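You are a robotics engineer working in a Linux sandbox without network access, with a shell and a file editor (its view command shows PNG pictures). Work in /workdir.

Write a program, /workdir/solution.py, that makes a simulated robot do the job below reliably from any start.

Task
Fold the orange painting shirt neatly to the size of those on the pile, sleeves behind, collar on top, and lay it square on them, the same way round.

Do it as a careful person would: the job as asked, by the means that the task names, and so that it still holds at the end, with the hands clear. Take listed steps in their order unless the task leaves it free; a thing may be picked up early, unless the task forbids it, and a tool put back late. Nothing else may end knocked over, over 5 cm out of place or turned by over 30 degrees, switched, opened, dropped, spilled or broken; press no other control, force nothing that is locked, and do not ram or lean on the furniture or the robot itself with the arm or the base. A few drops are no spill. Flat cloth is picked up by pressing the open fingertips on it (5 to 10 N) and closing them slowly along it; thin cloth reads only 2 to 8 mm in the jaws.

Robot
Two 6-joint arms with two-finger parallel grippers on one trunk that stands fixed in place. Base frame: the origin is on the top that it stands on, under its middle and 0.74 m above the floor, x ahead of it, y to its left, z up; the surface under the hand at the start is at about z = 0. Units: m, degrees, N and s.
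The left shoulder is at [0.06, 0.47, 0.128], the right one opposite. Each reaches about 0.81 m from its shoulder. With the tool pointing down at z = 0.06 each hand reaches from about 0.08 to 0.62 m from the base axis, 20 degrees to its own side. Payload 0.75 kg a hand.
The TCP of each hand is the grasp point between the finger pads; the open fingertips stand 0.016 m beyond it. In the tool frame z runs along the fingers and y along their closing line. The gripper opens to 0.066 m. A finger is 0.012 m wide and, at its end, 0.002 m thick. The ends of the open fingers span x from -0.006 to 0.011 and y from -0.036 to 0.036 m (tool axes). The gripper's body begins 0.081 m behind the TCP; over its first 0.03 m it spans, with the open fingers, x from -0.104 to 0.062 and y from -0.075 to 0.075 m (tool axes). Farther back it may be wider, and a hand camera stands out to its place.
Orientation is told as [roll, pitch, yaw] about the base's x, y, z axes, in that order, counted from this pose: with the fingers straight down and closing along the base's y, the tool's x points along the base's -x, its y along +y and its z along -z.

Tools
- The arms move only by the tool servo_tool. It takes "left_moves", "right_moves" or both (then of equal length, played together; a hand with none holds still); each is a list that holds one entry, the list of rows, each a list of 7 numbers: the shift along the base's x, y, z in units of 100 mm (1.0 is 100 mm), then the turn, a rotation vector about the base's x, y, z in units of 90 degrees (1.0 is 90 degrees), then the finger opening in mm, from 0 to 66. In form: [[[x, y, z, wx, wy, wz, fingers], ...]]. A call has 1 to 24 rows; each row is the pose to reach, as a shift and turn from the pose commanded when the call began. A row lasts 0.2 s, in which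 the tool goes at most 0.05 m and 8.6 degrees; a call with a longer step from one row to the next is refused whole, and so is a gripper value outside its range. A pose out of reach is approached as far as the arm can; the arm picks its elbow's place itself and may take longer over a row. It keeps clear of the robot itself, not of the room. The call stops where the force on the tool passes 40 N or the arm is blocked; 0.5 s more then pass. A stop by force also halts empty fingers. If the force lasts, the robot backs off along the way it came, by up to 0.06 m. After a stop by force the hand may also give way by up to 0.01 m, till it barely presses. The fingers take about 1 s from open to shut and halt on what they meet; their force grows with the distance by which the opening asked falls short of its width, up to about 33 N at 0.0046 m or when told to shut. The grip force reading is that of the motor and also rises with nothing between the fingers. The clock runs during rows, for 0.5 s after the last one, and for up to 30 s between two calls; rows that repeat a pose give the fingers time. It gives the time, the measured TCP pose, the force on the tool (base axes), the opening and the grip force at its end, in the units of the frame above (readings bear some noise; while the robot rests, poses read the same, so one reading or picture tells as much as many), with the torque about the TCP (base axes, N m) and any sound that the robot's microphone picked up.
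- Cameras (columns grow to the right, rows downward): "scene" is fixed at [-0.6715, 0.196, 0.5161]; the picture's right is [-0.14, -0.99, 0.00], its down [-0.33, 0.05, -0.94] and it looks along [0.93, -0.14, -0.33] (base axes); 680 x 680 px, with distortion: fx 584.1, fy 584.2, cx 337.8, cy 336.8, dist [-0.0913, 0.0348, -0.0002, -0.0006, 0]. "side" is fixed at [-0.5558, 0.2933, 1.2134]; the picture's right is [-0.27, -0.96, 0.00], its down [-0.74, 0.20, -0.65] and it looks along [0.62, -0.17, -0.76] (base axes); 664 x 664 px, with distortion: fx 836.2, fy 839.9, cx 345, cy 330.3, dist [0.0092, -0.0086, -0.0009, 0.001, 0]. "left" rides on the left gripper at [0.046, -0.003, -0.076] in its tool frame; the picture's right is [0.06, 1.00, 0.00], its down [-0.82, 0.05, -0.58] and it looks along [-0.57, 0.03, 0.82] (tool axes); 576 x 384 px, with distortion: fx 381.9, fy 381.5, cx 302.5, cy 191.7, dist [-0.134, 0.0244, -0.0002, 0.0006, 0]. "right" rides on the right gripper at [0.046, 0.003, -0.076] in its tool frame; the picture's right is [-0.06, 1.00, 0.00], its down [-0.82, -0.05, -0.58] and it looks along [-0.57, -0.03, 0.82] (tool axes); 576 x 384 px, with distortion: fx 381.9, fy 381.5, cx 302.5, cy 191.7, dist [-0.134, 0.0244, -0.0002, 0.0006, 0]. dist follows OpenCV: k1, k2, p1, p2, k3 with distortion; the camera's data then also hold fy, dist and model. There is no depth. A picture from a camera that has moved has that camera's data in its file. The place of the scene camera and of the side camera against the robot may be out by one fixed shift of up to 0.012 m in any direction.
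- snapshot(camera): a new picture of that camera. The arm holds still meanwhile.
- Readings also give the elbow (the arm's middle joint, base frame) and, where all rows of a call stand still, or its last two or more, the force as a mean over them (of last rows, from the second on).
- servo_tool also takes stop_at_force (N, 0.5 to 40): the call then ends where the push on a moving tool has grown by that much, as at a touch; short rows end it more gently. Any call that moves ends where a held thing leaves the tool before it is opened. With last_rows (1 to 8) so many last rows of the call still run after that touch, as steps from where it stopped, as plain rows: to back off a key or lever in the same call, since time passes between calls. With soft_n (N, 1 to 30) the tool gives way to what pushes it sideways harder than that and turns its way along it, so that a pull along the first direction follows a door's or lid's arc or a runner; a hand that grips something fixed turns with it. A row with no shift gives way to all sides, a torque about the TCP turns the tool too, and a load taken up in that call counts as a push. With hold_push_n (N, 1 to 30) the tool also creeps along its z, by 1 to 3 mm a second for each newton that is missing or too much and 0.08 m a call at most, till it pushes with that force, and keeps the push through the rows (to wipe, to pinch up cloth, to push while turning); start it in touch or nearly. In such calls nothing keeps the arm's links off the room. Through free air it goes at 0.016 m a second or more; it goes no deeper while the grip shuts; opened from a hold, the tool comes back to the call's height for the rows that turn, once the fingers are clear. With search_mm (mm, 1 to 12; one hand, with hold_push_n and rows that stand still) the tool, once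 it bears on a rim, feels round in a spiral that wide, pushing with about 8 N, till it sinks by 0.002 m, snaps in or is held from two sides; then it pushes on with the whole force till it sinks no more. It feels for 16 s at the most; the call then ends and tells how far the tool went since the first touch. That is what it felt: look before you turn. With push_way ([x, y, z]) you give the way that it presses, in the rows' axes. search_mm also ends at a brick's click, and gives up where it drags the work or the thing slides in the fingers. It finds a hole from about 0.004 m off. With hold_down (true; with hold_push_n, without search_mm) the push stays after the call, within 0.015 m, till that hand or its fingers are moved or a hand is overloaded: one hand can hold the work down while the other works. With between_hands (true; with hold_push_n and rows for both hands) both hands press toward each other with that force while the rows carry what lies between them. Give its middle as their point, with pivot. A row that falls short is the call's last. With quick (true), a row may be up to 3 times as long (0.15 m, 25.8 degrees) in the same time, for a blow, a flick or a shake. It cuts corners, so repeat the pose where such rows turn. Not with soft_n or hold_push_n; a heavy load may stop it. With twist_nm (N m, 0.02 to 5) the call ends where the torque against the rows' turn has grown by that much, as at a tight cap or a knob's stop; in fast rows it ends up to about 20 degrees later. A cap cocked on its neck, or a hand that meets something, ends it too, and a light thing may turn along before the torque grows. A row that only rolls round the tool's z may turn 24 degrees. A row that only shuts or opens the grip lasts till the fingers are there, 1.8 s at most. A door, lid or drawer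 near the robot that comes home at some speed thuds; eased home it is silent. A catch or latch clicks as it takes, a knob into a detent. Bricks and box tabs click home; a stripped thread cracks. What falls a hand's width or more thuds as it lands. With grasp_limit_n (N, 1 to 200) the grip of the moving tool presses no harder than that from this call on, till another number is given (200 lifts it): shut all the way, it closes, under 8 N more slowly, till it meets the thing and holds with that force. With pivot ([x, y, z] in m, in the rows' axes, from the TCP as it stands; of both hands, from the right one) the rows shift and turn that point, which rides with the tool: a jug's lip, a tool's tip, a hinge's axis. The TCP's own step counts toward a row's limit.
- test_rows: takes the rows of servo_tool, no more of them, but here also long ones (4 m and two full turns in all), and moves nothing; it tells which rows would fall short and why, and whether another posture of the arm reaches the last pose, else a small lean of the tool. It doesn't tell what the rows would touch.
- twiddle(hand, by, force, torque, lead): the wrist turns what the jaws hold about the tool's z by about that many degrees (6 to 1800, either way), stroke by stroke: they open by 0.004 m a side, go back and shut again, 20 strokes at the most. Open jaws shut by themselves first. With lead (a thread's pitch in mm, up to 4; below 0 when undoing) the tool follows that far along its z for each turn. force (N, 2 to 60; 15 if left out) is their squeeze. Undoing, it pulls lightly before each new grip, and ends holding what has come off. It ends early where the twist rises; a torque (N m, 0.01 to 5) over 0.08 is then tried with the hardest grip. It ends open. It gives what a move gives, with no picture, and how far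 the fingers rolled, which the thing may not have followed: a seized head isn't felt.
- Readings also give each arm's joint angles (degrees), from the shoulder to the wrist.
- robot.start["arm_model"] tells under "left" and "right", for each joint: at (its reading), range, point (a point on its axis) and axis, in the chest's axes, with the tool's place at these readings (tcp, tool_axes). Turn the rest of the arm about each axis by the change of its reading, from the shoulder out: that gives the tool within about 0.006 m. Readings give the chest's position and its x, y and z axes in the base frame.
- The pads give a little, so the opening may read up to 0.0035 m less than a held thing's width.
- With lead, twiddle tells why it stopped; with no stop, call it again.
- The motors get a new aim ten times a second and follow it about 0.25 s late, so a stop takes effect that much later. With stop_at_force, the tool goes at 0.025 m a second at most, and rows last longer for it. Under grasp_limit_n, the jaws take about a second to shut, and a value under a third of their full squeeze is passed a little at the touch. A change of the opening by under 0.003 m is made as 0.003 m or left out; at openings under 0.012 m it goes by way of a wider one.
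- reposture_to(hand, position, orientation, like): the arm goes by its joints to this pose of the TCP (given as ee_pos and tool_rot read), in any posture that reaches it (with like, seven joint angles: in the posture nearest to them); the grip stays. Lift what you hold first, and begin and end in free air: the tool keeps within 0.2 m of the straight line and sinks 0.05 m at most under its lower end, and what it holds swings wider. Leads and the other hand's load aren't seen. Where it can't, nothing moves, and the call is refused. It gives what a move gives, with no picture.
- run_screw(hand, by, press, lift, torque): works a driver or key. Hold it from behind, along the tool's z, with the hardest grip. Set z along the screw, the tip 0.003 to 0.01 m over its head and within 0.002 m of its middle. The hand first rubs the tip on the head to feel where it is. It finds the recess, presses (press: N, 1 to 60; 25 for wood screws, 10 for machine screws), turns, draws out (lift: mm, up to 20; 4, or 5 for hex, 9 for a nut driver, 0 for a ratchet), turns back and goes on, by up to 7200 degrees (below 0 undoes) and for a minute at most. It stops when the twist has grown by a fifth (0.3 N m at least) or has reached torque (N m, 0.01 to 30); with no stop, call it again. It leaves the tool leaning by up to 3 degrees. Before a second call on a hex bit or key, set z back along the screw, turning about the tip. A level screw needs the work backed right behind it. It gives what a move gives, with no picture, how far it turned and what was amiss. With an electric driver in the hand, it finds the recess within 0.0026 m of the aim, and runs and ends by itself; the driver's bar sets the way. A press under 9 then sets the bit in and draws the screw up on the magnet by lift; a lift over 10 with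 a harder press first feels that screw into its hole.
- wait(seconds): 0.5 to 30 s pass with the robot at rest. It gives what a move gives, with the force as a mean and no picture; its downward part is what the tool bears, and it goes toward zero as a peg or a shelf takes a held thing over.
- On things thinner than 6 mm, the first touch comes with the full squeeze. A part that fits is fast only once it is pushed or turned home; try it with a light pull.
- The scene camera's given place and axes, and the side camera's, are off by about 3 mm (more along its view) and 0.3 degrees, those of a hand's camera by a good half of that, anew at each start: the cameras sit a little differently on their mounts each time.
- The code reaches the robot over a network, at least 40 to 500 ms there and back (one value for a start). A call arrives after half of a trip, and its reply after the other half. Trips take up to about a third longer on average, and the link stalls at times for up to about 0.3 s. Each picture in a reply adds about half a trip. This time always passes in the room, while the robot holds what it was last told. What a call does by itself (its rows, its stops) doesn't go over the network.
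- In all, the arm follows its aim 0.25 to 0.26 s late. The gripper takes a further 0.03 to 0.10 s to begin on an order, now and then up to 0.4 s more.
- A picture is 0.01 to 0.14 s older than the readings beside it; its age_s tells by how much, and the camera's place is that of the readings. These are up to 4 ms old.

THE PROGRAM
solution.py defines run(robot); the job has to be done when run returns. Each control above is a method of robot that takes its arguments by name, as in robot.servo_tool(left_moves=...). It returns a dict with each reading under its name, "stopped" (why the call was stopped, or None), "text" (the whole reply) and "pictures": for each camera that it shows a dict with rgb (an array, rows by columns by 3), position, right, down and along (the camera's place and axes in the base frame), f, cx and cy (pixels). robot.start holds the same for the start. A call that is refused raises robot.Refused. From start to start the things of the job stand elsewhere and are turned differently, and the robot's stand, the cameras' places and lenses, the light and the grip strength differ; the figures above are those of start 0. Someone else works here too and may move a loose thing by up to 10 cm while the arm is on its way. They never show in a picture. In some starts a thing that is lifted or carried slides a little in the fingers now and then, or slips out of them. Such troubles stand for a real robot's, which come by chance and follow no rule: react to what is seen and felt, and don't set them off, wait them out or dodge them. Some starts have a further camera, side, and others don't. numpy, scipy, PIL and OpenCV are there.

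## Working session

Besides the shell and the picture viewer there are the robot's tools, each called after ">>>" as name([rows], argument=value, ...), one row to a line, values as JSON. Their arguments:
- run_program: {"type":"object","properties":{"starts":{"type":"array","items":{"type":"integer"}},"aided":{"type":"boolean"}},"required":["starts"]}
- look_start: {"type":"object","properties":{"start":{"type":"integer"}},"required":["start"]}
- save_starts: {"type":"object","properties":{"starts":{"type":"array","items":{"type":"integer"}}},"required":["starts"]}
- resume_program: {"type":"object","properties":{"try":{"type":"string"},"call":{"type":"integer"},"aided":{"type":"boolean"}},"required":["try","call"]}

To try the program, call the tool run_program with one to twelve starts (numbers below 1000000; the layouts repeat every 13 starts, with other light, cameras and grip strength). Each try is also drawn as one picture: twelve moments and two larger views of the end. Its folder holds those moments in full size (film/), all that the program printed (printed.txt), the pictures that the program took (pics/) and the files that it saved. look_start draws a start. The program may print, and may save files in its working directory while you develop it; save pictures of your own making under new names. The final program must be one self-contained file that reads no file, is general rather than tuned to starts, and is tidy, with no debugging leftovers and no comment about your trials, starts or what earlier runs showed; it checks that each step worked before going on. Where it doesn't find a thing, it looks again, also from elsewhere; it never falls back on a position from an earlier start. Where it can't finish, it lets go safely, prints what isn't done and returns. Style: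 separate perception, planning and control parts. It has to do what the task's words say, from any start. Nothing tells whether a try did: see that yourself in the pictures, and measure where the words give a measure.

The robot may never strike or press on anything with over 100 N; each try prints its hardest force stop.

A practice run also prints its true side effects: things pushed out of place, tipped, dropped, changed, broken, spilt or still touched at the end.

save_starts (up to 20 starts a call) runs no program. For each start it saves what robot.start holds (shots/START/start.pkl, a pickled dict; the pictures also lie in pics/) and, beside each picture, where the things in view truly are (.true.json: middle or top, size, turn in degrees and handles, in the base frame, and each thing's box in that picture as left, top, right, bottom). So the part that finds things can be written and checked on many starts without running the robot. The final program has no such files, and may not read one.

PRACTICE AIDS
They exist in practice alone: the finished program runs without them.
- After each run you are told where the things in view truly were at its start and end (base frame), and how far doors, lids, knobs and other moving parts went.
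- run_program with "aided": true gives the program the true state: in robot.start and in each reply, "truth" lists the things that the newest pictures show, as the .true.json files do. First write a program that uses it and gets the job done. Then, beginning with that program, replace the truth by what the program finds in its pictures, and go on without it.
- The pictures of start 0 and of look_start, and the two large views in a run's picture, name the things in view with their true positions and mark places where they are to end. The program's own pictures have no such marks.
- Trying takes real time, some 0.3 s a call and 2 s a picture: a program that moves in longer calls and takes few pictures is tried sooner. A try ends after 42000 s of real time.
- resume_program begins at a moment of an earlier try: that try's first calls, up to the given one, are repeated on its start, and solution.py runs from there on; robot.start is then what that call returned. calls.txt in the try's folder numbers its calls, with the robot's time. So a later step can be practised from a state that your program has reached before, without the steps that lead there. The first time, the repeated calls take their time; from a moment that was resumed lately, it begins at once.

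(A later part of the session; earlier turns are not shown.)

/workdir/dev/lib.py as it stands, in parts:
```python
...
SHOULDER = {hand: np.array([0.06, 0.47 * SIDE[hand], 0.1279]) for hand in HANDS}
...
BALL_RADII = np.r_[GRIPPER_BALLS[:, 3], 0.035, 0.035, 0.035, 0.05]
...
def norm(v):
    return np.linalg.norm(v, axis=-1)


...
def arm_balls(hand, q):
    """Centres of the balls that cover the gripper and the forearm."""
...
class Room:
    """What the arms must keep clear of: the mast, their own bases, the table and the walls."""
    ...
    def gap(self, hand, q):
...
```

View /workdir/v/a.png

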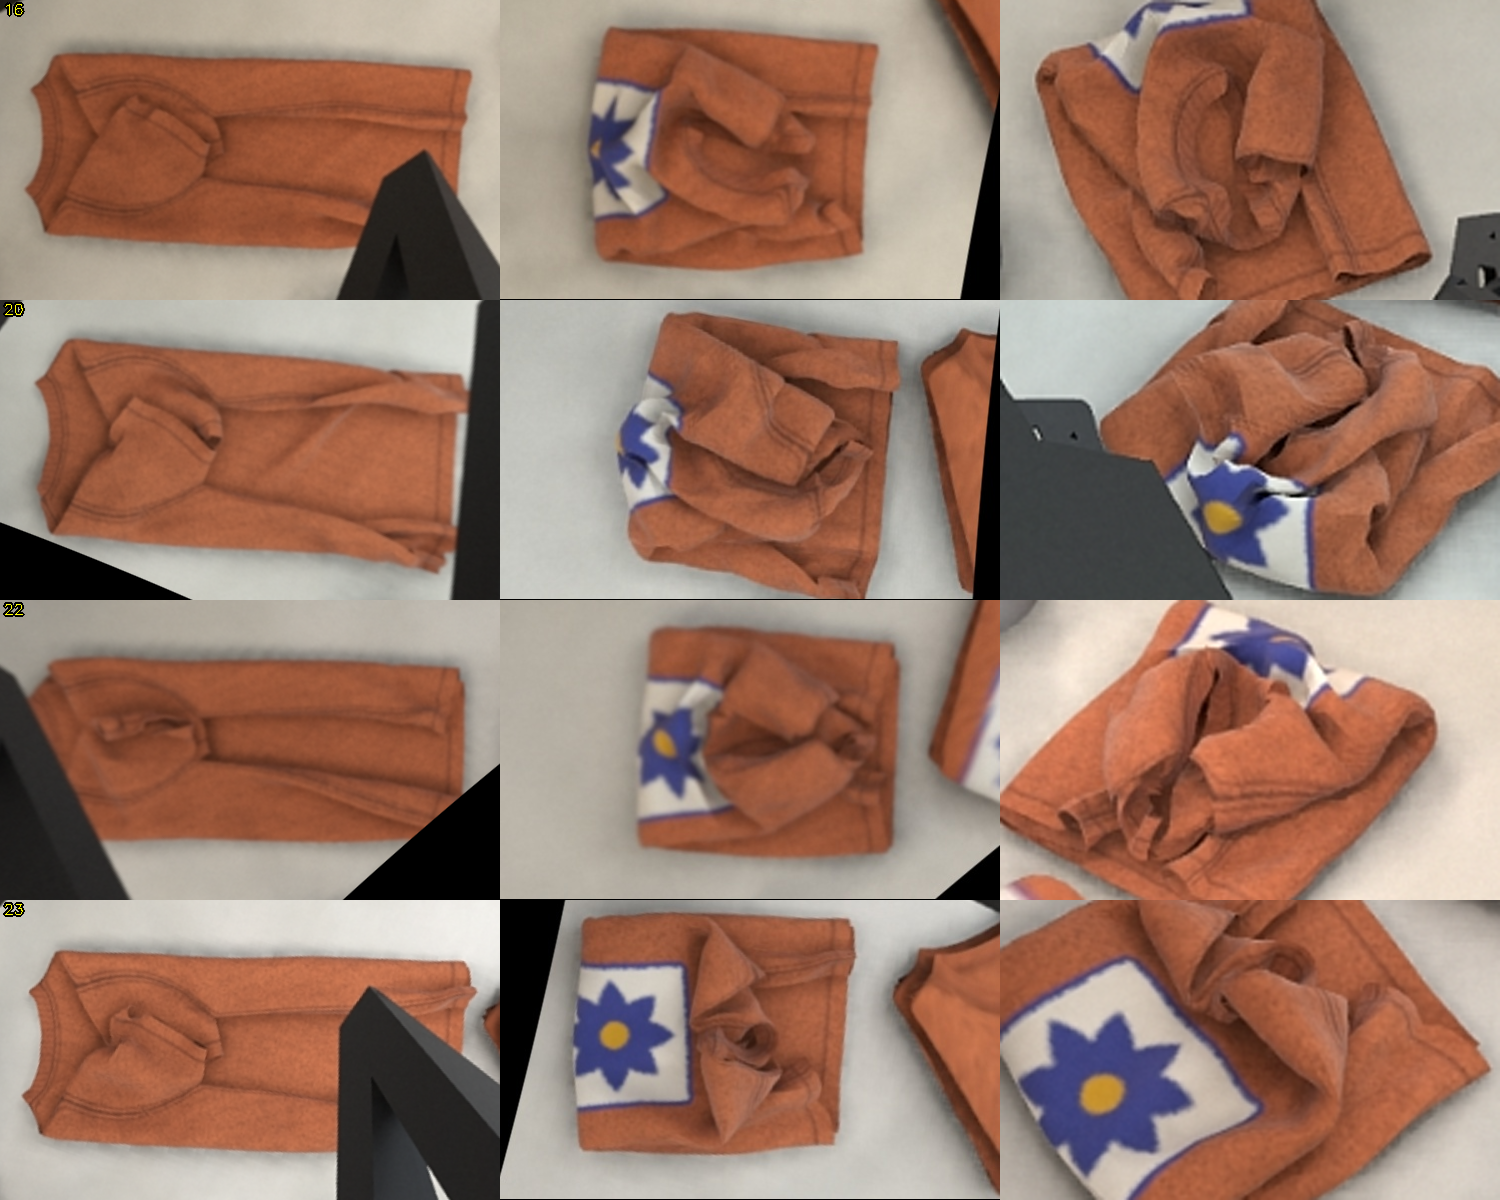

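```bash
cd /workdir
python3 - <<'E'
import sys; sys.path.insert(0,'/workdir/dev')
from lib import *
r=Room(-.25,.646)
for q in ([31,-26,150,-5,58,-58],[38,-17,152,-14,57,-40],[48,-28,144,-12,73,-44],[79,-19,152,0,46,121],[41,-12,151,-23,59,-38],[109,-14,147,-5,43,43],[30,-9,145,0,43,-54],[-51,-57,157,54,120,12]):
    q=np.radians(q); B=arm_balls('right',q); print(r.gap('right',q).round(3), (norm((B-SHOULDER['right'])[:,:2])-BALL_RADII)[:8].round(3), B[:8,2].round(2))
E
tail -3 runs/009_start19/calls.txt; grep -n "view side\|LIE side\|MOVE half" runs/009_start{16,19,20,22,23,14}/log.txt | cut -c1-90; for k in 16 19; do grep -B4 "LIE side" runs/009_start$k/log.txt | tail -5 | cut -c1-70; done
```

```text
0.023 [0.15  0.137 0.093 0.19  0.177 0.131 0.127 0.129] [0.07 0.11 0.15 0.15 0.16 0.15 0.2  0.26]
0.024 [0.136 0.126 0.094 0.183 0.179 0.122 0.129 0.14 ] [0.04 0.08 0.12 0.12 0.11 0.13 0.16 0.22]
0.028 [0.143 0.132 0.098 0.187 0.184 0.125 0.131 0.14 ] [0.11 0.14 0.19 0.19 0.18 0.19 0.23 0.29]
0.038 [0.167 0.151 0.201 0.108 0.117 0.185 0.138 0.136] [0.04 0.08 0.12 0.12 0.14 0.12 0.17 0.23]
0.025 [0.143 0.132 0.095 0.193 0.176 0.135 0.137 0.151] [0.04 0.07 0.11 0.11 0.09 0.12 0.15 0.21]
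0.076 [0.204 0.186 0.222 0.156 0.239 0.158 0.167 0.163] [0.04 0.08 0.13 0.13 0.15 0.11 0.17 0.23]
0.069 [0.209 0.193 0.153 0.241 0.237 0.178 0.18  0.179] [0.03 0.07 0.11 0.12 0.13 0.11 0.16 0.22]
0.112 [0.122 0.075 0.085 0.008 0.08  0.048 0.017 0.035] [0.21 0.23 0.28 0.21 0.21 0.27 0.26 0.29]
136 275.7 s servo_tool
137 275.8 s snapshot
138 276.1 s snapshot
runs/009_start16/log.txt:198:LIE side misfit 2.5 lack 19 [ 0.207  -0.1165] 87 strain [-0.0
runs/009_start16/log.txt:218:LIE side misfit 1.9 lack 10 [ 0.1957 -0.117 ] 87 strain [-0.0
runs/009_start16/log.txt:220:#144 view side [[0.238, -0.118, 0.017], [0.157, -0.082, 0.028
runs/009_start16/log.txt:222:MOVE half 0.03 18 from [[0.211, 0.289, 0.0]] to [[0.202, -0.0
runs/009_start16/log.txt:233:#154 view side [[0.238, -0.123, 0.016], [0.16, -0.093, 0.017]
runs/009_start19/log.txt:177:LIE side misfit 3.0 lack 14 [0.2195 0.1137] 270 strain [-0.01
runs/009_start19/log.txt:197:LIE side misfit 1.9 lack 11 [0.2108 0.1143] 270 strain [-0.01
runs/009_start19/log.txt:199:#128 view side [[0.15, 0.108, 0.016], [0.253, 0.1, 0.017], [0
runs/009_start19/log.txt:201:MOVE half 0.03 17 from [[0.21, -0.274, 0.0]] to [[0.212, 0.03
runs/009_start19/log.txt:212:#138 view side [[0.15, 0.083, 0.016], [0.256, 0.075, 0.017], 
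runs/009_start20/log.txt:182:LIE side misfit 4.7 lack 26 [ 0.2186 -0.0803] 86 strain [-0.0
runs/009_start20/log.txt:203:LIE side misfit 3.0 lack 10 [ 0.1994 -0.0821] 85 strain [-0.0
runs/009_start20/log.txt:205:#133 view side [[0.263, -0.085, 0.014], [0.112, -0.056, 0.023
runs/009_start20/log.txt:207:MOVE half 0.01 20 from [[0.231, 0.313, 0.0]] to [[0.202, -0.0
runs/009_start20/log.txt:220:#143 view side [[0.264, -0.104, 0.013], [0.097, -0.073, 0.02]
runs/009_start22/log.txt:238:LIE side misfit 3.4 lack 18 [ 0.2385 -0.1208] 91 strain [-0.0
runs/009_start22/log.txt:261:LIE side misfit 1.8 lack 7 [ 0.2165 -0.1325] 90 strain [-0.01
runs/009_start22/log.txt:263:#174 view side [[0.262, -0.115, 0.01], [0.16, -0.112, 0.021],
runs/009_start22/log.txt:265:MOVE half 0.03 18 from [[0.228, 0.272, 0.0]] to [[0.224, -0.1
runs/009_start22/log.txt:278:#184 view side [[0.26, -0.139, 0.011], [0.194, -0.141, 0.021]
runs/009_start23/log.txt:272:LIE side misfit 2.4 lack 11 [ 0.2231 -0.0972] 87 strain [-0.0
runs/009_start23/log.txt:292:LIE side misfit 2.2 lack 7 [ 0.2034 -0.0975] 87 strain [-0.01
runs/009_start23/log.txt:294:#196 view side [[0.285, -0.113, 0.027], [0.199, -0.078, 0.018
runs/009_start23/log.txt:296:MOVE half 0.02 18 from [[0.224, 0.292, 0.0]] to [[0.22, -0.02
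runs/009_start23/log.txt:305:#204 view side [[0.285, -0.094, 0.028], [0.199, -0.059, 0.017
runs/009_start23/log.txt:323:#214 view side [[0.258, -0.185, 0.047], [0.285, -0.245, 0.052
runs/009_start14/log.txt:310:LIE side misfit 2.5 lack 12 [ 0.2215 -0.1208] 88 strain [-0.0
runs/009_start14/log.txt:333:LIE side misfit 1.8 lack 4 [ 0.2092 -0.119 ] 87 strain [-0.02
runs/009_start14/log.txt:335:#222 view side [[0.265, -0.126, 0.015], [0.192, -0.102, 0.026
#140 t=284.6 r=3389 r n=9q tip [ 0.208 -0.403  0.343] err [-1.6 -0.7  
#141 view left [[0.238, -0.118, 0.017], [0.157, -0.082, 0.028], [0.25,
#142 t=286.5 r=3394 l n=4q tip [ 0.204 -0.042  0.465] err [-2.5  2.9  
#143 view left [[0.238, -0.118, 0.017], [0.157, -0.082, 0.028], [0.25,
LIE side misfit 1.9 lack 10 [ 0.1957 -0.117 ] 87 strain [-0.014 -0.001
#124 t=258.3 r=3033 r n=9q tip [ 0.266 -0.135  0.455] err [-1.3 -1.7 -
#125 view right [[0.15, 0.108, 0.016], [0.253, 0.1, 0.017], [0.2, -0.2
#126 t=260.2 r=3038 r n=4q tip [0.206 0.042 0.465] err [-1.3 -3.5  4.8
#127 view right [[0.15, 0.108, 0.016], [0.253, 0.1, 0.017], [0.2, -0.2
LIE side misfit 1.9 lack 11 [0.2108 0.1143] 270 strain [-0.017 -0.    
```

```bash
cd /workdir && wc -l src/* dev/* && cat src/00_geometry.py src/20_reach.py
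```

```text
   201 src/00_geometry.py
   174 src/10_seeing.py
   123 src/12_bench.py
   204 src/14_shirt.py
   233 src/20_reach.py
   271 src/25_moves.py
   182 src/30_control.py
   121 src/40_job.py
    73 dev/base0.py
     5 dev/build.sh
  4533 dev/cal1.pkl
    48 dev/cal1.py
    34 dev/cal2.py
    50 dev/e1.py
    77 dev/fake.py
     3 dev/fakeall.sh
    22 dev/geo.py
   126 dev/hooks.py
    34 dev/ld.py
  1635 dev/lib.py
    16 dev/mont.py
     2 dev/py
    39 dev/sag.py
     8 dev/seq.py
     2 dev/sum.sh
    49 dev/x1.py
    58 dev/x2.py
    38 dev/x3.py
    34 dev/x_common.py
  8395 total
"""Spread out a crumpled T-shirt, fold it like those on the pile and lay it on them."""
import copy
import itertools

import cv2
import numpy as np
from scipy import ndimage
from scipy.optimize import least_squares
from scipy.spatial import cKDTree
from scipy.spatial.transform import Rotation

# ======================================================================================
# Geometry: the arms and the cameras (metres and radians, base frame)
# ======================================================================================

HANDS = ("left", "right")
OTHER = {"left": "right", "right": "left"}
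SIDE = {"left": 1.0, "right": -1.0}
SHOULDER = {hand: np.array([0.06, 0.47 * SIDE[hand], 0.1279]) for hand in HANDS}
UPPER_ARM, FOREARM, TOOL_LENGTH = 0.30594, 0.3, 0.1998
ELBOW_CRANK = np.radians(11.31)
# The wrist is kept bent one way, so that no path crosses its singular, straight posture.
JOINT_MIN = np.radians([-60, -98, 22, -160, 12, -167])
JOINT_MAX = np.radians([150, 67, 168, 160, 121, 167])
TOOL_DOWN = np.diag([-1.0, 1.0, -1.0])
FINGERTIP = 0.016
MAST_FOOT, ARM_FOOT = 0.052, 0.108
# Balls (x, y, z, radius in the tool frame) that cover the gripper.
GRIPPER_BALLS = np.array([
    [0, 0, -0.01, 0.015], [0, 0, -0.05, 0.03], [0, 0.055, -0.097, 0.028], [0, -0.055, -0.097, 0.028],
    [-0.078, 0, -0.11, 0.038], [0.044, 0, -0.088, 0.022], [0, 0, -0.14, 0.042], [0, 0, -0.2, 0.042]])
BALL_RADII = np.r_[GRIPPER_BALLS[:, 3], 0.035, 0.035, 0.035, 0.05]
UP = np.array([0.0, 0.0, 1.0])


class Trouble(Exception):
    """A step could not be done."""


def norm(v):
    return np.linalg.norm(v, axis=-1)


def unit(v):
    return v / np.maximum(norm(v), 1e-9)[..., None]


def heading(angle):
    return np.stack([np.cos(angle), np.sin(angle)], -1)


def bearing(v):
    return np.arctan2(v[..., 1], v[..., 0])


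def across(v):
    """The plane vector turned a quarter to the left."""
    return np.stack([-v[..., 1], v[..., 0]], -1)


def wrap(angle, period=2 * np.pi):
    return (angle + period / 2) % period - period / 2


def at_height(xy, z):
    x, y, z = np.broadcast_arrays(np.asarray(xy)[..., 0], np.asarray(xy)[..., 1], z)
    return np.stack([x, y, z], -1).astype(float)


class Frame:
    """A place and a heading on the table, or an array of such."""

    def __init__(self, origin, angle):
        self.origin, self.angle = np.asarray(origin, float), np.asarray(angle, float)
        self.ahead = heading(self.angle)

    def to_table(self, local):
        local = np.asarray(local, float)
        return self.origin + local[..., :1] * self.ahead + local[..., 1:] * across(self.ahead)

    def to_local(self, xy):
        x, y = np.moveaxis(xy - self.origin, -1, 0)
        cos, sin = np.moveaxis(self.ahead, -1, 0)
        return np.stack([x * cos + y * sin, y * cos - x * sin], -1)

    def beyond(self, xy):
        """How far points lie ahead of the line that runs across the heading."""
        return self.to_local(xy)[..., 0]

    def mirror(self, xy):
        return xy - 2 * self.beyond(xy)[..., None] * self.ahead


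def turn(axis, angle):
    """Rotation matrices about a coordinate axis (0, 1 or 2)."""
    angle = np.asarray(angle, float)
    i, j = (axis + 1) % 3, (axis + 2) % 3
    matrix = np.zeros(angle.shape + (3, 3))
    matrix[..., axis, axis] = 1
    matrix[..., i, i] = matrix[..., j, j] = np.cos(angle)
    matrix[..., j, i] = np.sin(angle)
    matrix[..., i, j] = -np.sin(angle)
    return matrix


def turn_between(start, end):
    return Rotation.from_matrix(end @ np.swapaxes(start, -1, -2)).as_rotvec()


def arm_chain(hand, q):
    """Elbow, TCP and tool axes at the joint angles q."""
    sense = -SIDE[hand]
    swing = turn(2, sense * q[..., 0])
    elbow = SHOULDER[hand] + UPPER_ARM * (swing @ turn(1, q[..., 1] + ELBOW_CRANK))[..., 2]
    forearm = swing @ turn(1, q[..., 1] + q[..., 2])
    axes = forearm @ turn(2, sense * q[..., 3]) @ turn(1, q[..., 4]) @ turn(2, sense * q[..., 5])
    return elbow, elbow + FOREARM * forearm[..., 2] + TOOL_LENGTH * axes[..., 2], axes


def tool_pose(hand, q):
    return arm_chain(hand, q)[1:]


def joints_for(hand, tcp, axes):
    """Joint angles for tool poses, and whether the arm can take them."""
    sense = -SIDE[hand]
    wrist = tcp - TOOL_LENGTH * axes[..., 2] - SHOULDER[hand]
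    span = np.maximum(norm(wrist), 1e-3)
    bend = np.arccos(np.clip((span ** 2 - UPPER_ARM ** 2 - FOREARM ** 2) / (2 * UPPER_ARM * FOREARM), -1, 1))
    rise = np.arccos(np.clip((span ** 2 + UPPER_ARM ** 2 - FOREARM ** 2) / (2 * UPPER_ARM * span), -1, 1))
    upper = np.arctan2(norm(wrist[..., :2]), wrist[..., 2]) - rise
    swing = bearing(wrist)
    rest = np.swapaxes(turn(2, swing) @ turn(1, upper + bend), -1, -2) @ axes
    q = np.stack([sense * swing, upper - ELBOW_CRANK, bend + ELBOW_CRANK,
                  sense * np.arctan2(rest[..., 1, 2], rest[..., 0, 2]),
                  np.arccos(np.clip(rest[..., 2, 2], -1, 1)),
                  sense * np.arctan2(rest[..., 2, 1], -rest[..., 2, 0])], -1)
    return q, np.all((q > JOINT_MIN) & (q < JOINT_MAX), -1)


def tool_axes(yaw, lean):
    """Fingers that close level, across the heading yaw, and point down, tilted toward it by lean."""
    return turn(2, yaw) @ turn(1, np.pi - np.asarray(lean))


def arm_balls(hand, q):
    """Centres of the balls that cover the gripper and the forearm."""
    elbow, tcp, axes = arm_chain(hand, q)
    gripper = tcp[..., None, :] + GRIPPER_BALLS[:, :3] @ np.swapaxes(axes, -1, -2)
    wrist = gripper[..., -1:, :]
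    forearm = wrist + (elbow[..., None, :] - wrist) * np.array([0.22, 0.45, 0.7, 1.0])[:, None]
    return np.concatenate([gripper, forearm], -2)


def gap_between_arms(left_q, right_q):
    left, right = arm_balls("left", left_q), arm_balls("right", right_q)
    gaps = norm(left[..., :, None, :] - right[..., None, :, :]) - BALL_RADII[:, None] - BALL_RADII
    return gaps.min((-1, -2))


class View:
    """A picture with the place and the lens of its camera."""

    def __init__(self, picture):
        self.rgb = np.ascontiguousarray(picture["rgb"], np.uint8)
        self.position = np.asarray(picture["position"], float)
        self.axes = np.column_stack([picture["right"], picture["down"], picture["along"]])
        self.focal = np.array([picture["f"], picture.get("fy", picture["f"])])
        self.centre = np.array([picture["cx"], picture["cy"]])
        self.distortion = np.asarray(picture.get("dist", np.zeros(5)), float)
        self.hand = self.joints = self.mount = None

    def ride_on(self, hand, joints):
        """Tie the camera to a hand whose joints read so."""
        tcp, axes = tool_pose(hand, joints)
        self.hand, self.joints = hand, joints
        self.mount = axes.T @ (self.position - tcp), axes.T @ self.axes

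    def correct(self, errors):
        """Move the camera to where it is with these errors of six joints and of its mount's turn."""
        tcp, axes = tool_pose(self.hand, self.joints + errors[:6])
        self.position = tcp + axes @ self.mount[0]
        self.axes = axes @ cv2.Rodrigues(errors[6:9].copy())[0] @ self.mount[1]

    def project(self, points):
        local = (points - self.position) @ self.axes
        depth = np.maximum(local[..., 2], 1e-3)
        x, y = local[..., 0] / depth, local[..., 1] / depth
        k1, k2, p1, p2, k3 = self.distortion
        r2 = x * x + y * y
        gain = 1 + r2 * (k1 + r2 * (k2 + r2 * k3))
        bent = np.stack([x * gain + 2 * p1 * x * y + p2 * (r2 + 2 * x * x),
                         y * gain + 2 * p2 * x * y + p1 * (r2 + 2 * y * y)], -1)
        return np.where((r2 < 1.6)[..., None], bent * self.focal + self.centre, -1e4)

    def sample(self, points, image=None):
        """The picture (or an image of its size) at a grid of points; black where they are out of view."""
        pixels = self.project(points).astype(np.float32)
        return cv2.remap(self.rgb if image is None else image, pixels, None, cv2.INTER_LINEAR)


# ======================================================================================
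# Planning: postures and paths of the arms
# ======================================================================================

PARKED = np.radians([25, -42, 100, 0, 105, 0])
YAWS = np.radians(np.arange(-180, 180, 10))
LEANS = np.radians(np.arange(-110, 111, 5))
TIP = np.array([0.002, 0.0, FINGERTIP])


class Room:
    """What the arms must keep clear of: the mast, their own bases, the table and the walls."""

    def __init__(self, wall_behind=-0.2, wall_ahead=0.56):
        self.wall_ahead, self.wall_behind = wall_ahead, wall_behind

    def gap(self, hand, q):
        balls = arm_balls(hand, q)
        x, y, z = np.moveaxis(balls, -1, 0)
        mast = np.hypot(x + 0.3 * np.clip(z - 0.08, 0, 0.5) - 0.07 * (z > 0.58), y)
        mast = mast - np.interp(z - BALL_RADII, [0.04, 0.1, 0.52, 0.6], [MAST_FOOT, 0.048, 0.04, 0.07])
        base = np.hypot(x - SHOULDER[hand][0], y - SHOULDER[hand][1])
        base = np.where(z < 0.2, base - np.where(z < 0.04, ARM_FOOT, 0.07), 1)
        table = np.where(np.arange(len(BALL_RADII)) < 2, 1, z - 0.015)
        walls = np.minimum(self.wall_ahead - x, x - self.wall_behind) - 0.01
        return (np.minimum(np.minimum(mast, base), np.minimum(table, walls)) - BALL_RADII).min(-1)


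def camera_postures(view, places, along, room):
    """Postures that put the hand's camera at such places, looking along such ways; with its places and axes."""
    right = unit(np.cross(along, [1.0, 0, 0]))
    spins = turn(2, np.radians(np.arange(0, 360, 20)))
    cameras = (np.stack([right, np.cross(along, right), along], -1)[:, None] @ spins).reshape(-1, 3, 3)
    places = np.repeat(places, len(spins), 0)
    axes = cameras @ view.mount[1].T
    q, possible = joints_for(view.hand, places - axes @ view.mount[0], axes)
    possible &= (np.abs(q[:, 3]) < np.radians(60)) & (q[:, 4] > np.radians(25))
    possible[possible] = room.gap(view.hand, q[possible]) > 0.025
    return q[possible], places[possible], cameras[possible]


def calibration_postures(view, flower, room, seed):
    """Postures on the hand's own side that look at the print from all round, in the order of the wrist's roll."""
    side = SIDE[view.hand]
    places = lattice([0.1, -0.1, 0.22], [0.45, 0.45, 0.57], 0.05).reshape(-1, 3) * [1, side, 1]
    q, places, _ = camera_postures(view, places, unit(flower - places), room)
    own_side = (side * arm_balls(view.hand, q)[..., 1] - BALL_RADII).min(-1) > 0.03
    easy = (q[:, 0] > np.radians(-40)) & (q[:, 0] < np.radians(100)) & (q[:, 2] < np.radians(145))
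    steepness = np.where(own_side & easy, unit(places - flower)[:, 2], 0)
    q = q[steepness > min(0.55, 0.8 * steepness.max())]
    scaled = q * [2, 2, 1.5, 1.5, 1.5, 0.7]
    chosen = [np.random.default_rng(seed).integers(len(q))]
    while len(chosen) < 8:
        chosen.append(np.argmax(norm(scaled[:, None] - scaled[chosen]).min(1)))
    return sorted(q[chosen], key=lambda posture: posture[5])


class Lookouts:
    """The postures from which a hand's camera looks down on the table while the other arm is parked."""

    def __init__(self, view, room):
        self.view, self.clear = copy.copy(view), clear_of_fingers(view)
        spots = lattice([0.04, -0.07], [0.46, 0.42], 0.07).reshape(-1, 2) * [1, SIDE[view.hand]]
        places = np.vstack([at_height(spots, height) for height in (0.44, 0.56)])
        ways = unit(at_height(np.vstack([[0, 0], 0.35 * heading(np.arange(6) * np.pi / 3)]), -1))
        q, places, axes = camera_postures(
            view, np.repeat(places, len(ways), 0), np.tile(ways, (len(places), 1)), room)
        pair = {view.hand: q, OTHER[view.hand]: PARKED}
        free = gap_between_arms(pair["left"], pair["right"]) > 0.08
        self.q, self.view.position, self.view.axes = q[free], places[free, None], axes[free]

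    def best(self, points, now, used):
        """The posture that sees most of the points most steeply and is unlike those used, with its worth."""
        columns, rows = np.moveaxis(self.view.project(points).astype(int), -1, 0)
        seen = self.clear[rows.clip(0, self.clear.shape[0] - 1), columns.clip(0, self.clear.shape[1] - 1)] > 0
        steepness = unit(self.view.position - points)[..., 2]
        worth = (seen * np.where(steepness > 0.81, steepness, 0.3 * steepness)).mean(1)
        worth -= 0.01 * np.abs(self.q - now).max(1)
        for posture in used:
            worth -= np.abs(self.q - posture).max(1) < 0.3
        return worth.max(), self.q[np.argmax(worth)]


def joint_ramp(start, end):
    """Rows, by hand, that go straight in the joints at the pace of free moves."""
    count = 1
    for hand in HANDS:
        tcp, axes = tool_pose(hand, np.linspace(start[hand], end[hand], 13))
        count = max(count, 12 * norm(np.diff(tcp, axis=0)).max() / 0.085,
                    12 * norm(turn_between(axes[:-1], axes[1:])).max() / np.radians(21))
    return {hand: np.linspace(start[hand], end[hand], int(np.ceil(count)) + 1)[1:] for hand in HANDS}


def free_route(start, goal, room, fixed=()):
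    """Rows from one pair of postures to another that keep clear of everything; fixed hands stay put."""
    def margins(postures):
        gaps = [gap_between_arms(postures["left"], postures["right"]) - 0.03]
        for hand, q in postures.items():
            gaps += [room.gap(hand, q) - 0.015, arm_balls(hand, q)[..., 2] - BALL_RADII - 0.09]
        return np.array([np.min(gap) for gap in gaps])

    def drawn_back(hand, share, amount):
        q = start[hand] + share * (goal[hand] - start[hand])
        swing = 0.5 * (np.minimum(q[0], PARKED[0]) - q[0])
        return q if hand in fixed else q + amount * np.r_[swing, (PARKED - q)[1:5], 0]

    start, goal = ({hand: postures[hand] for hand in HANDS} for postures in (start, goal))
    allowed = np.minimum(np.minimum(margins(start), margins(goal)) - 0.004, 0)
    detours = [[]]
    for shares in ((0.5,), (0.15, 0.85), (0, 1)):
        for amounts in sorted(itertools.product((0, 0.3, 0.6, 1), repeat=2), key=sum)[1:]:
            detours.append([{hand: drawn_back(hand, share, amount) for hand, amount in zip(HANDS, amounts)}
                            for share in shares])
    best, least = None, 0.012
    for detour in detours:
        stations = [start] + detour + [goal]
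        ramps = [joint_ramp(a, b) for a, b in zip(stations, stations[1:])]
        rows = {hand: np.concatenate([ramp[hand] for ramp in ramps]) for hand in HANDS}
        lack = (allowed - margins(rows)).max()
        if lack <= 0:
            return rows
        if lack < least:
            best, least = rows, lack
    if best is None:
        raise Trouble("no free way for the arms")
    return best


class Stroke:
    """A path of one hand's fingertips, from rows of x, y, z, yaw, lean and firmness. The tool should be held
    as tool_axes(yaw, lean) tells; the firmness is how much the yaw matters there."""

    def __init__(self, rows):
        self.points = rows[:, :3]
        self.yaw, self.lean, self.firmness = rows[:, 3:].T

    def axes(self, index, yaw_offset, lean_offset):
        return tool_axes(self.yaw[index] + yaw_offset, self.lean[index] * np.cos(yaw_offset) + lean_offset)


def tcp_at(tips, axes):
    """Where the TCP is when the lower edge of the fingertips is at these points."""
    return tips - axes @ TIP + 0.007 * np.abs(axes[..., 2:, 0]) * UP


def posture_costs(hand, stroke, room, other):
    """For each point of a stroke and each way to hold the tool: how awkward that is (inf if impossible).

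    other is the other arm's track of joint angles, or its stroke if that is yet to be planned, or None.
    """
    axes = stroke.axes(np.arange(len(stroke.points))[:, None, None], YAWS[:, None], LEANS)
    q, possible = joints_for(hand, tcp_at(stroke.points[:, None, None], axes), axes)
    cost = (8 * stroke.firmness[:, None] * wrap(YAWS, np.pi) ** 2)[..., None] + 0.5 * LEANS ** 2
    possible &= cost < 12
    gap = room.gap(hand, q[possible])
    index = np.nonzero(possible)[0]
    crowding = 0
    if isinstance(other, Stroke):
        way = (other.points - stroke.points)[index, None]
        beyond = ((arm_balls(hand, q[possible]) - stroke.points[index, None] - way / 2) * unit(way)).sum(-1)
        crowding = 40 * np.clip((beyond + BALL_RADII).max(-1) + 0.01, 0, 1)
    elif other is not None:
        pair = {hand: q[possible], OTHER[hand]: other[index]}
        gap = np.minimum(gap, gap_between_arms(pair["left"], pair["right"]) - 0.015)
    slack = np.minimum(q[possible] - JOINT_MIN, JOINT_MAX - q[possible]).min(-1)
    extra = np.full(cost.shape, np.inf)
    tight = crowding + 60 * np.clip(0.02 - gap, 0, 1) + 6 * np.clip(0.12 - slack, 0, 1) + 0.02 * q[possible, 5] ** 2
    extra[possible] = np.where(gap > 0, tight, np.inf)
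    return cost + extra, q


def plan_stroke(hand, stroke, room, other=None, start_q=None):
    """Joint angles along a stroke, with the tool turned and leaned as little as the reach allows, and the cost."""
    costs, q = posture_costs(hand, stroke, room, other)
    total = costs[0]
    if start_q is not None:
        apart = np.where(np.isfinite(total), np.abs(q[0] - start_q).max(-1), np.inf)
        total = np.where(apart <= apart.min(), total, np.inf)
    moves = list(itertools.product(range(-1, 2), range(-3, 4)))
    origins = []
    for cost, before, after in zip(costs[1:], q[..., 3::2], q[1:, ..., 3::2]):
        padded = np.pad(np.dstack([total, before]), ((0, 0), (3, 3), (0, 0)), constant_values=np.inf)
        options = np.array([np.roll(padded, move, (0, 1))[:, 3:-3] for move in moves])
        rolls = np.abs(options[..., 1:] - after).max(-1)
        options = np.where(rolls < 0.8, options[..., 0] + (np.square(moves) @ [0.12, 0.08])[:, None, None], np.inf)
        origins.append(options.argmin(0))
        total = options.min(0) + cost
    if not np.isfinite(total.min()):
        raise Trouble(f"the {hand} hand cannot follow the path")
    states = [np.array(np.unravel_index(total.argmin(), total.shape))]
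    for origin in origins[::-1]:
        states.append(states[-1] - moves[origin[states[-1][0] % len(YAWS), states[-1][1]]])
    states = np.array(states[::-1])
    coarse = q[np.arange(len(states)), states[:, 0] % len(YAWS), states[:, 1]]
    eased = ndimage.gaussian_filter1d(states.astype(float), 1.0, axis=0, mode="nearest")
    offsets = [YAWS[0], LEANS[0]] + eased * [YAWS[1] - YAWS[0], LEANS[1] - LEANS[0]]
    axes = stroke.axes(np.arange(len(states)), *offsets.T)
    fine, possible = joints_for(hand, tcp_at(stroke.points, axes), axes)
    possible &= np.abs(fine - coarse).max(-1) < 0.5
    return np.where(possible[:, None], fine, coarse), total.min() / len(states)


def plan_strokes(strokes, room, now=None):
    """Joint angles for strokes of equal length that are played together, and the cost.

    now holds the postures of hands that go on from where they are, or that stay there.
    """
    now = now or {}
    count = len(next(iter(strokes.values())).points)
    tracks = {hand: np.tile(q, (count, 1)) for hand, q in now.items() if hand not in strokes}
    farthest_first = sorted(strokes, key=lambda hand: -norm(strokes[hand].points - SHOULDER[hand]).max())
    total = 0
    for hand in farthest_first:
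        other = tracks.get(OTHER[hand], strokes.get(OTHER[hand]))
        tracks[hand], cost = plan_stroke(hand, strokes[hand], room, other, now.get(hand))
        total += cost
    return {hand: tracks[hand] for hand in strokes}, total


def waypoint(points, yaw, firmness, lean=0.0):
    """The rows of all hands' strokes at one moment."""
    return np.column_stack([points, *np.broadcast_arrays(yaw, lean, firmness, points[:, 0])[:3]])


def trace(waypoints):
    """Rows (moment by hand by column) that lead through the waypoints, all hands in step."""
    rows = [np.array(waypoints[:1])]
    for a, b in zip(waypoints, waypoints[1:]):
        count = max(norm((b - a)[:, :3]).max() / 0.041, np.abs(b - a)[:, 3:5].max() / np.radians(14), 1)
        rows.append(np.linspace(a, b, int(np.ceil(count)) + 1)[1:])
    return np.concatenate(rows)
```

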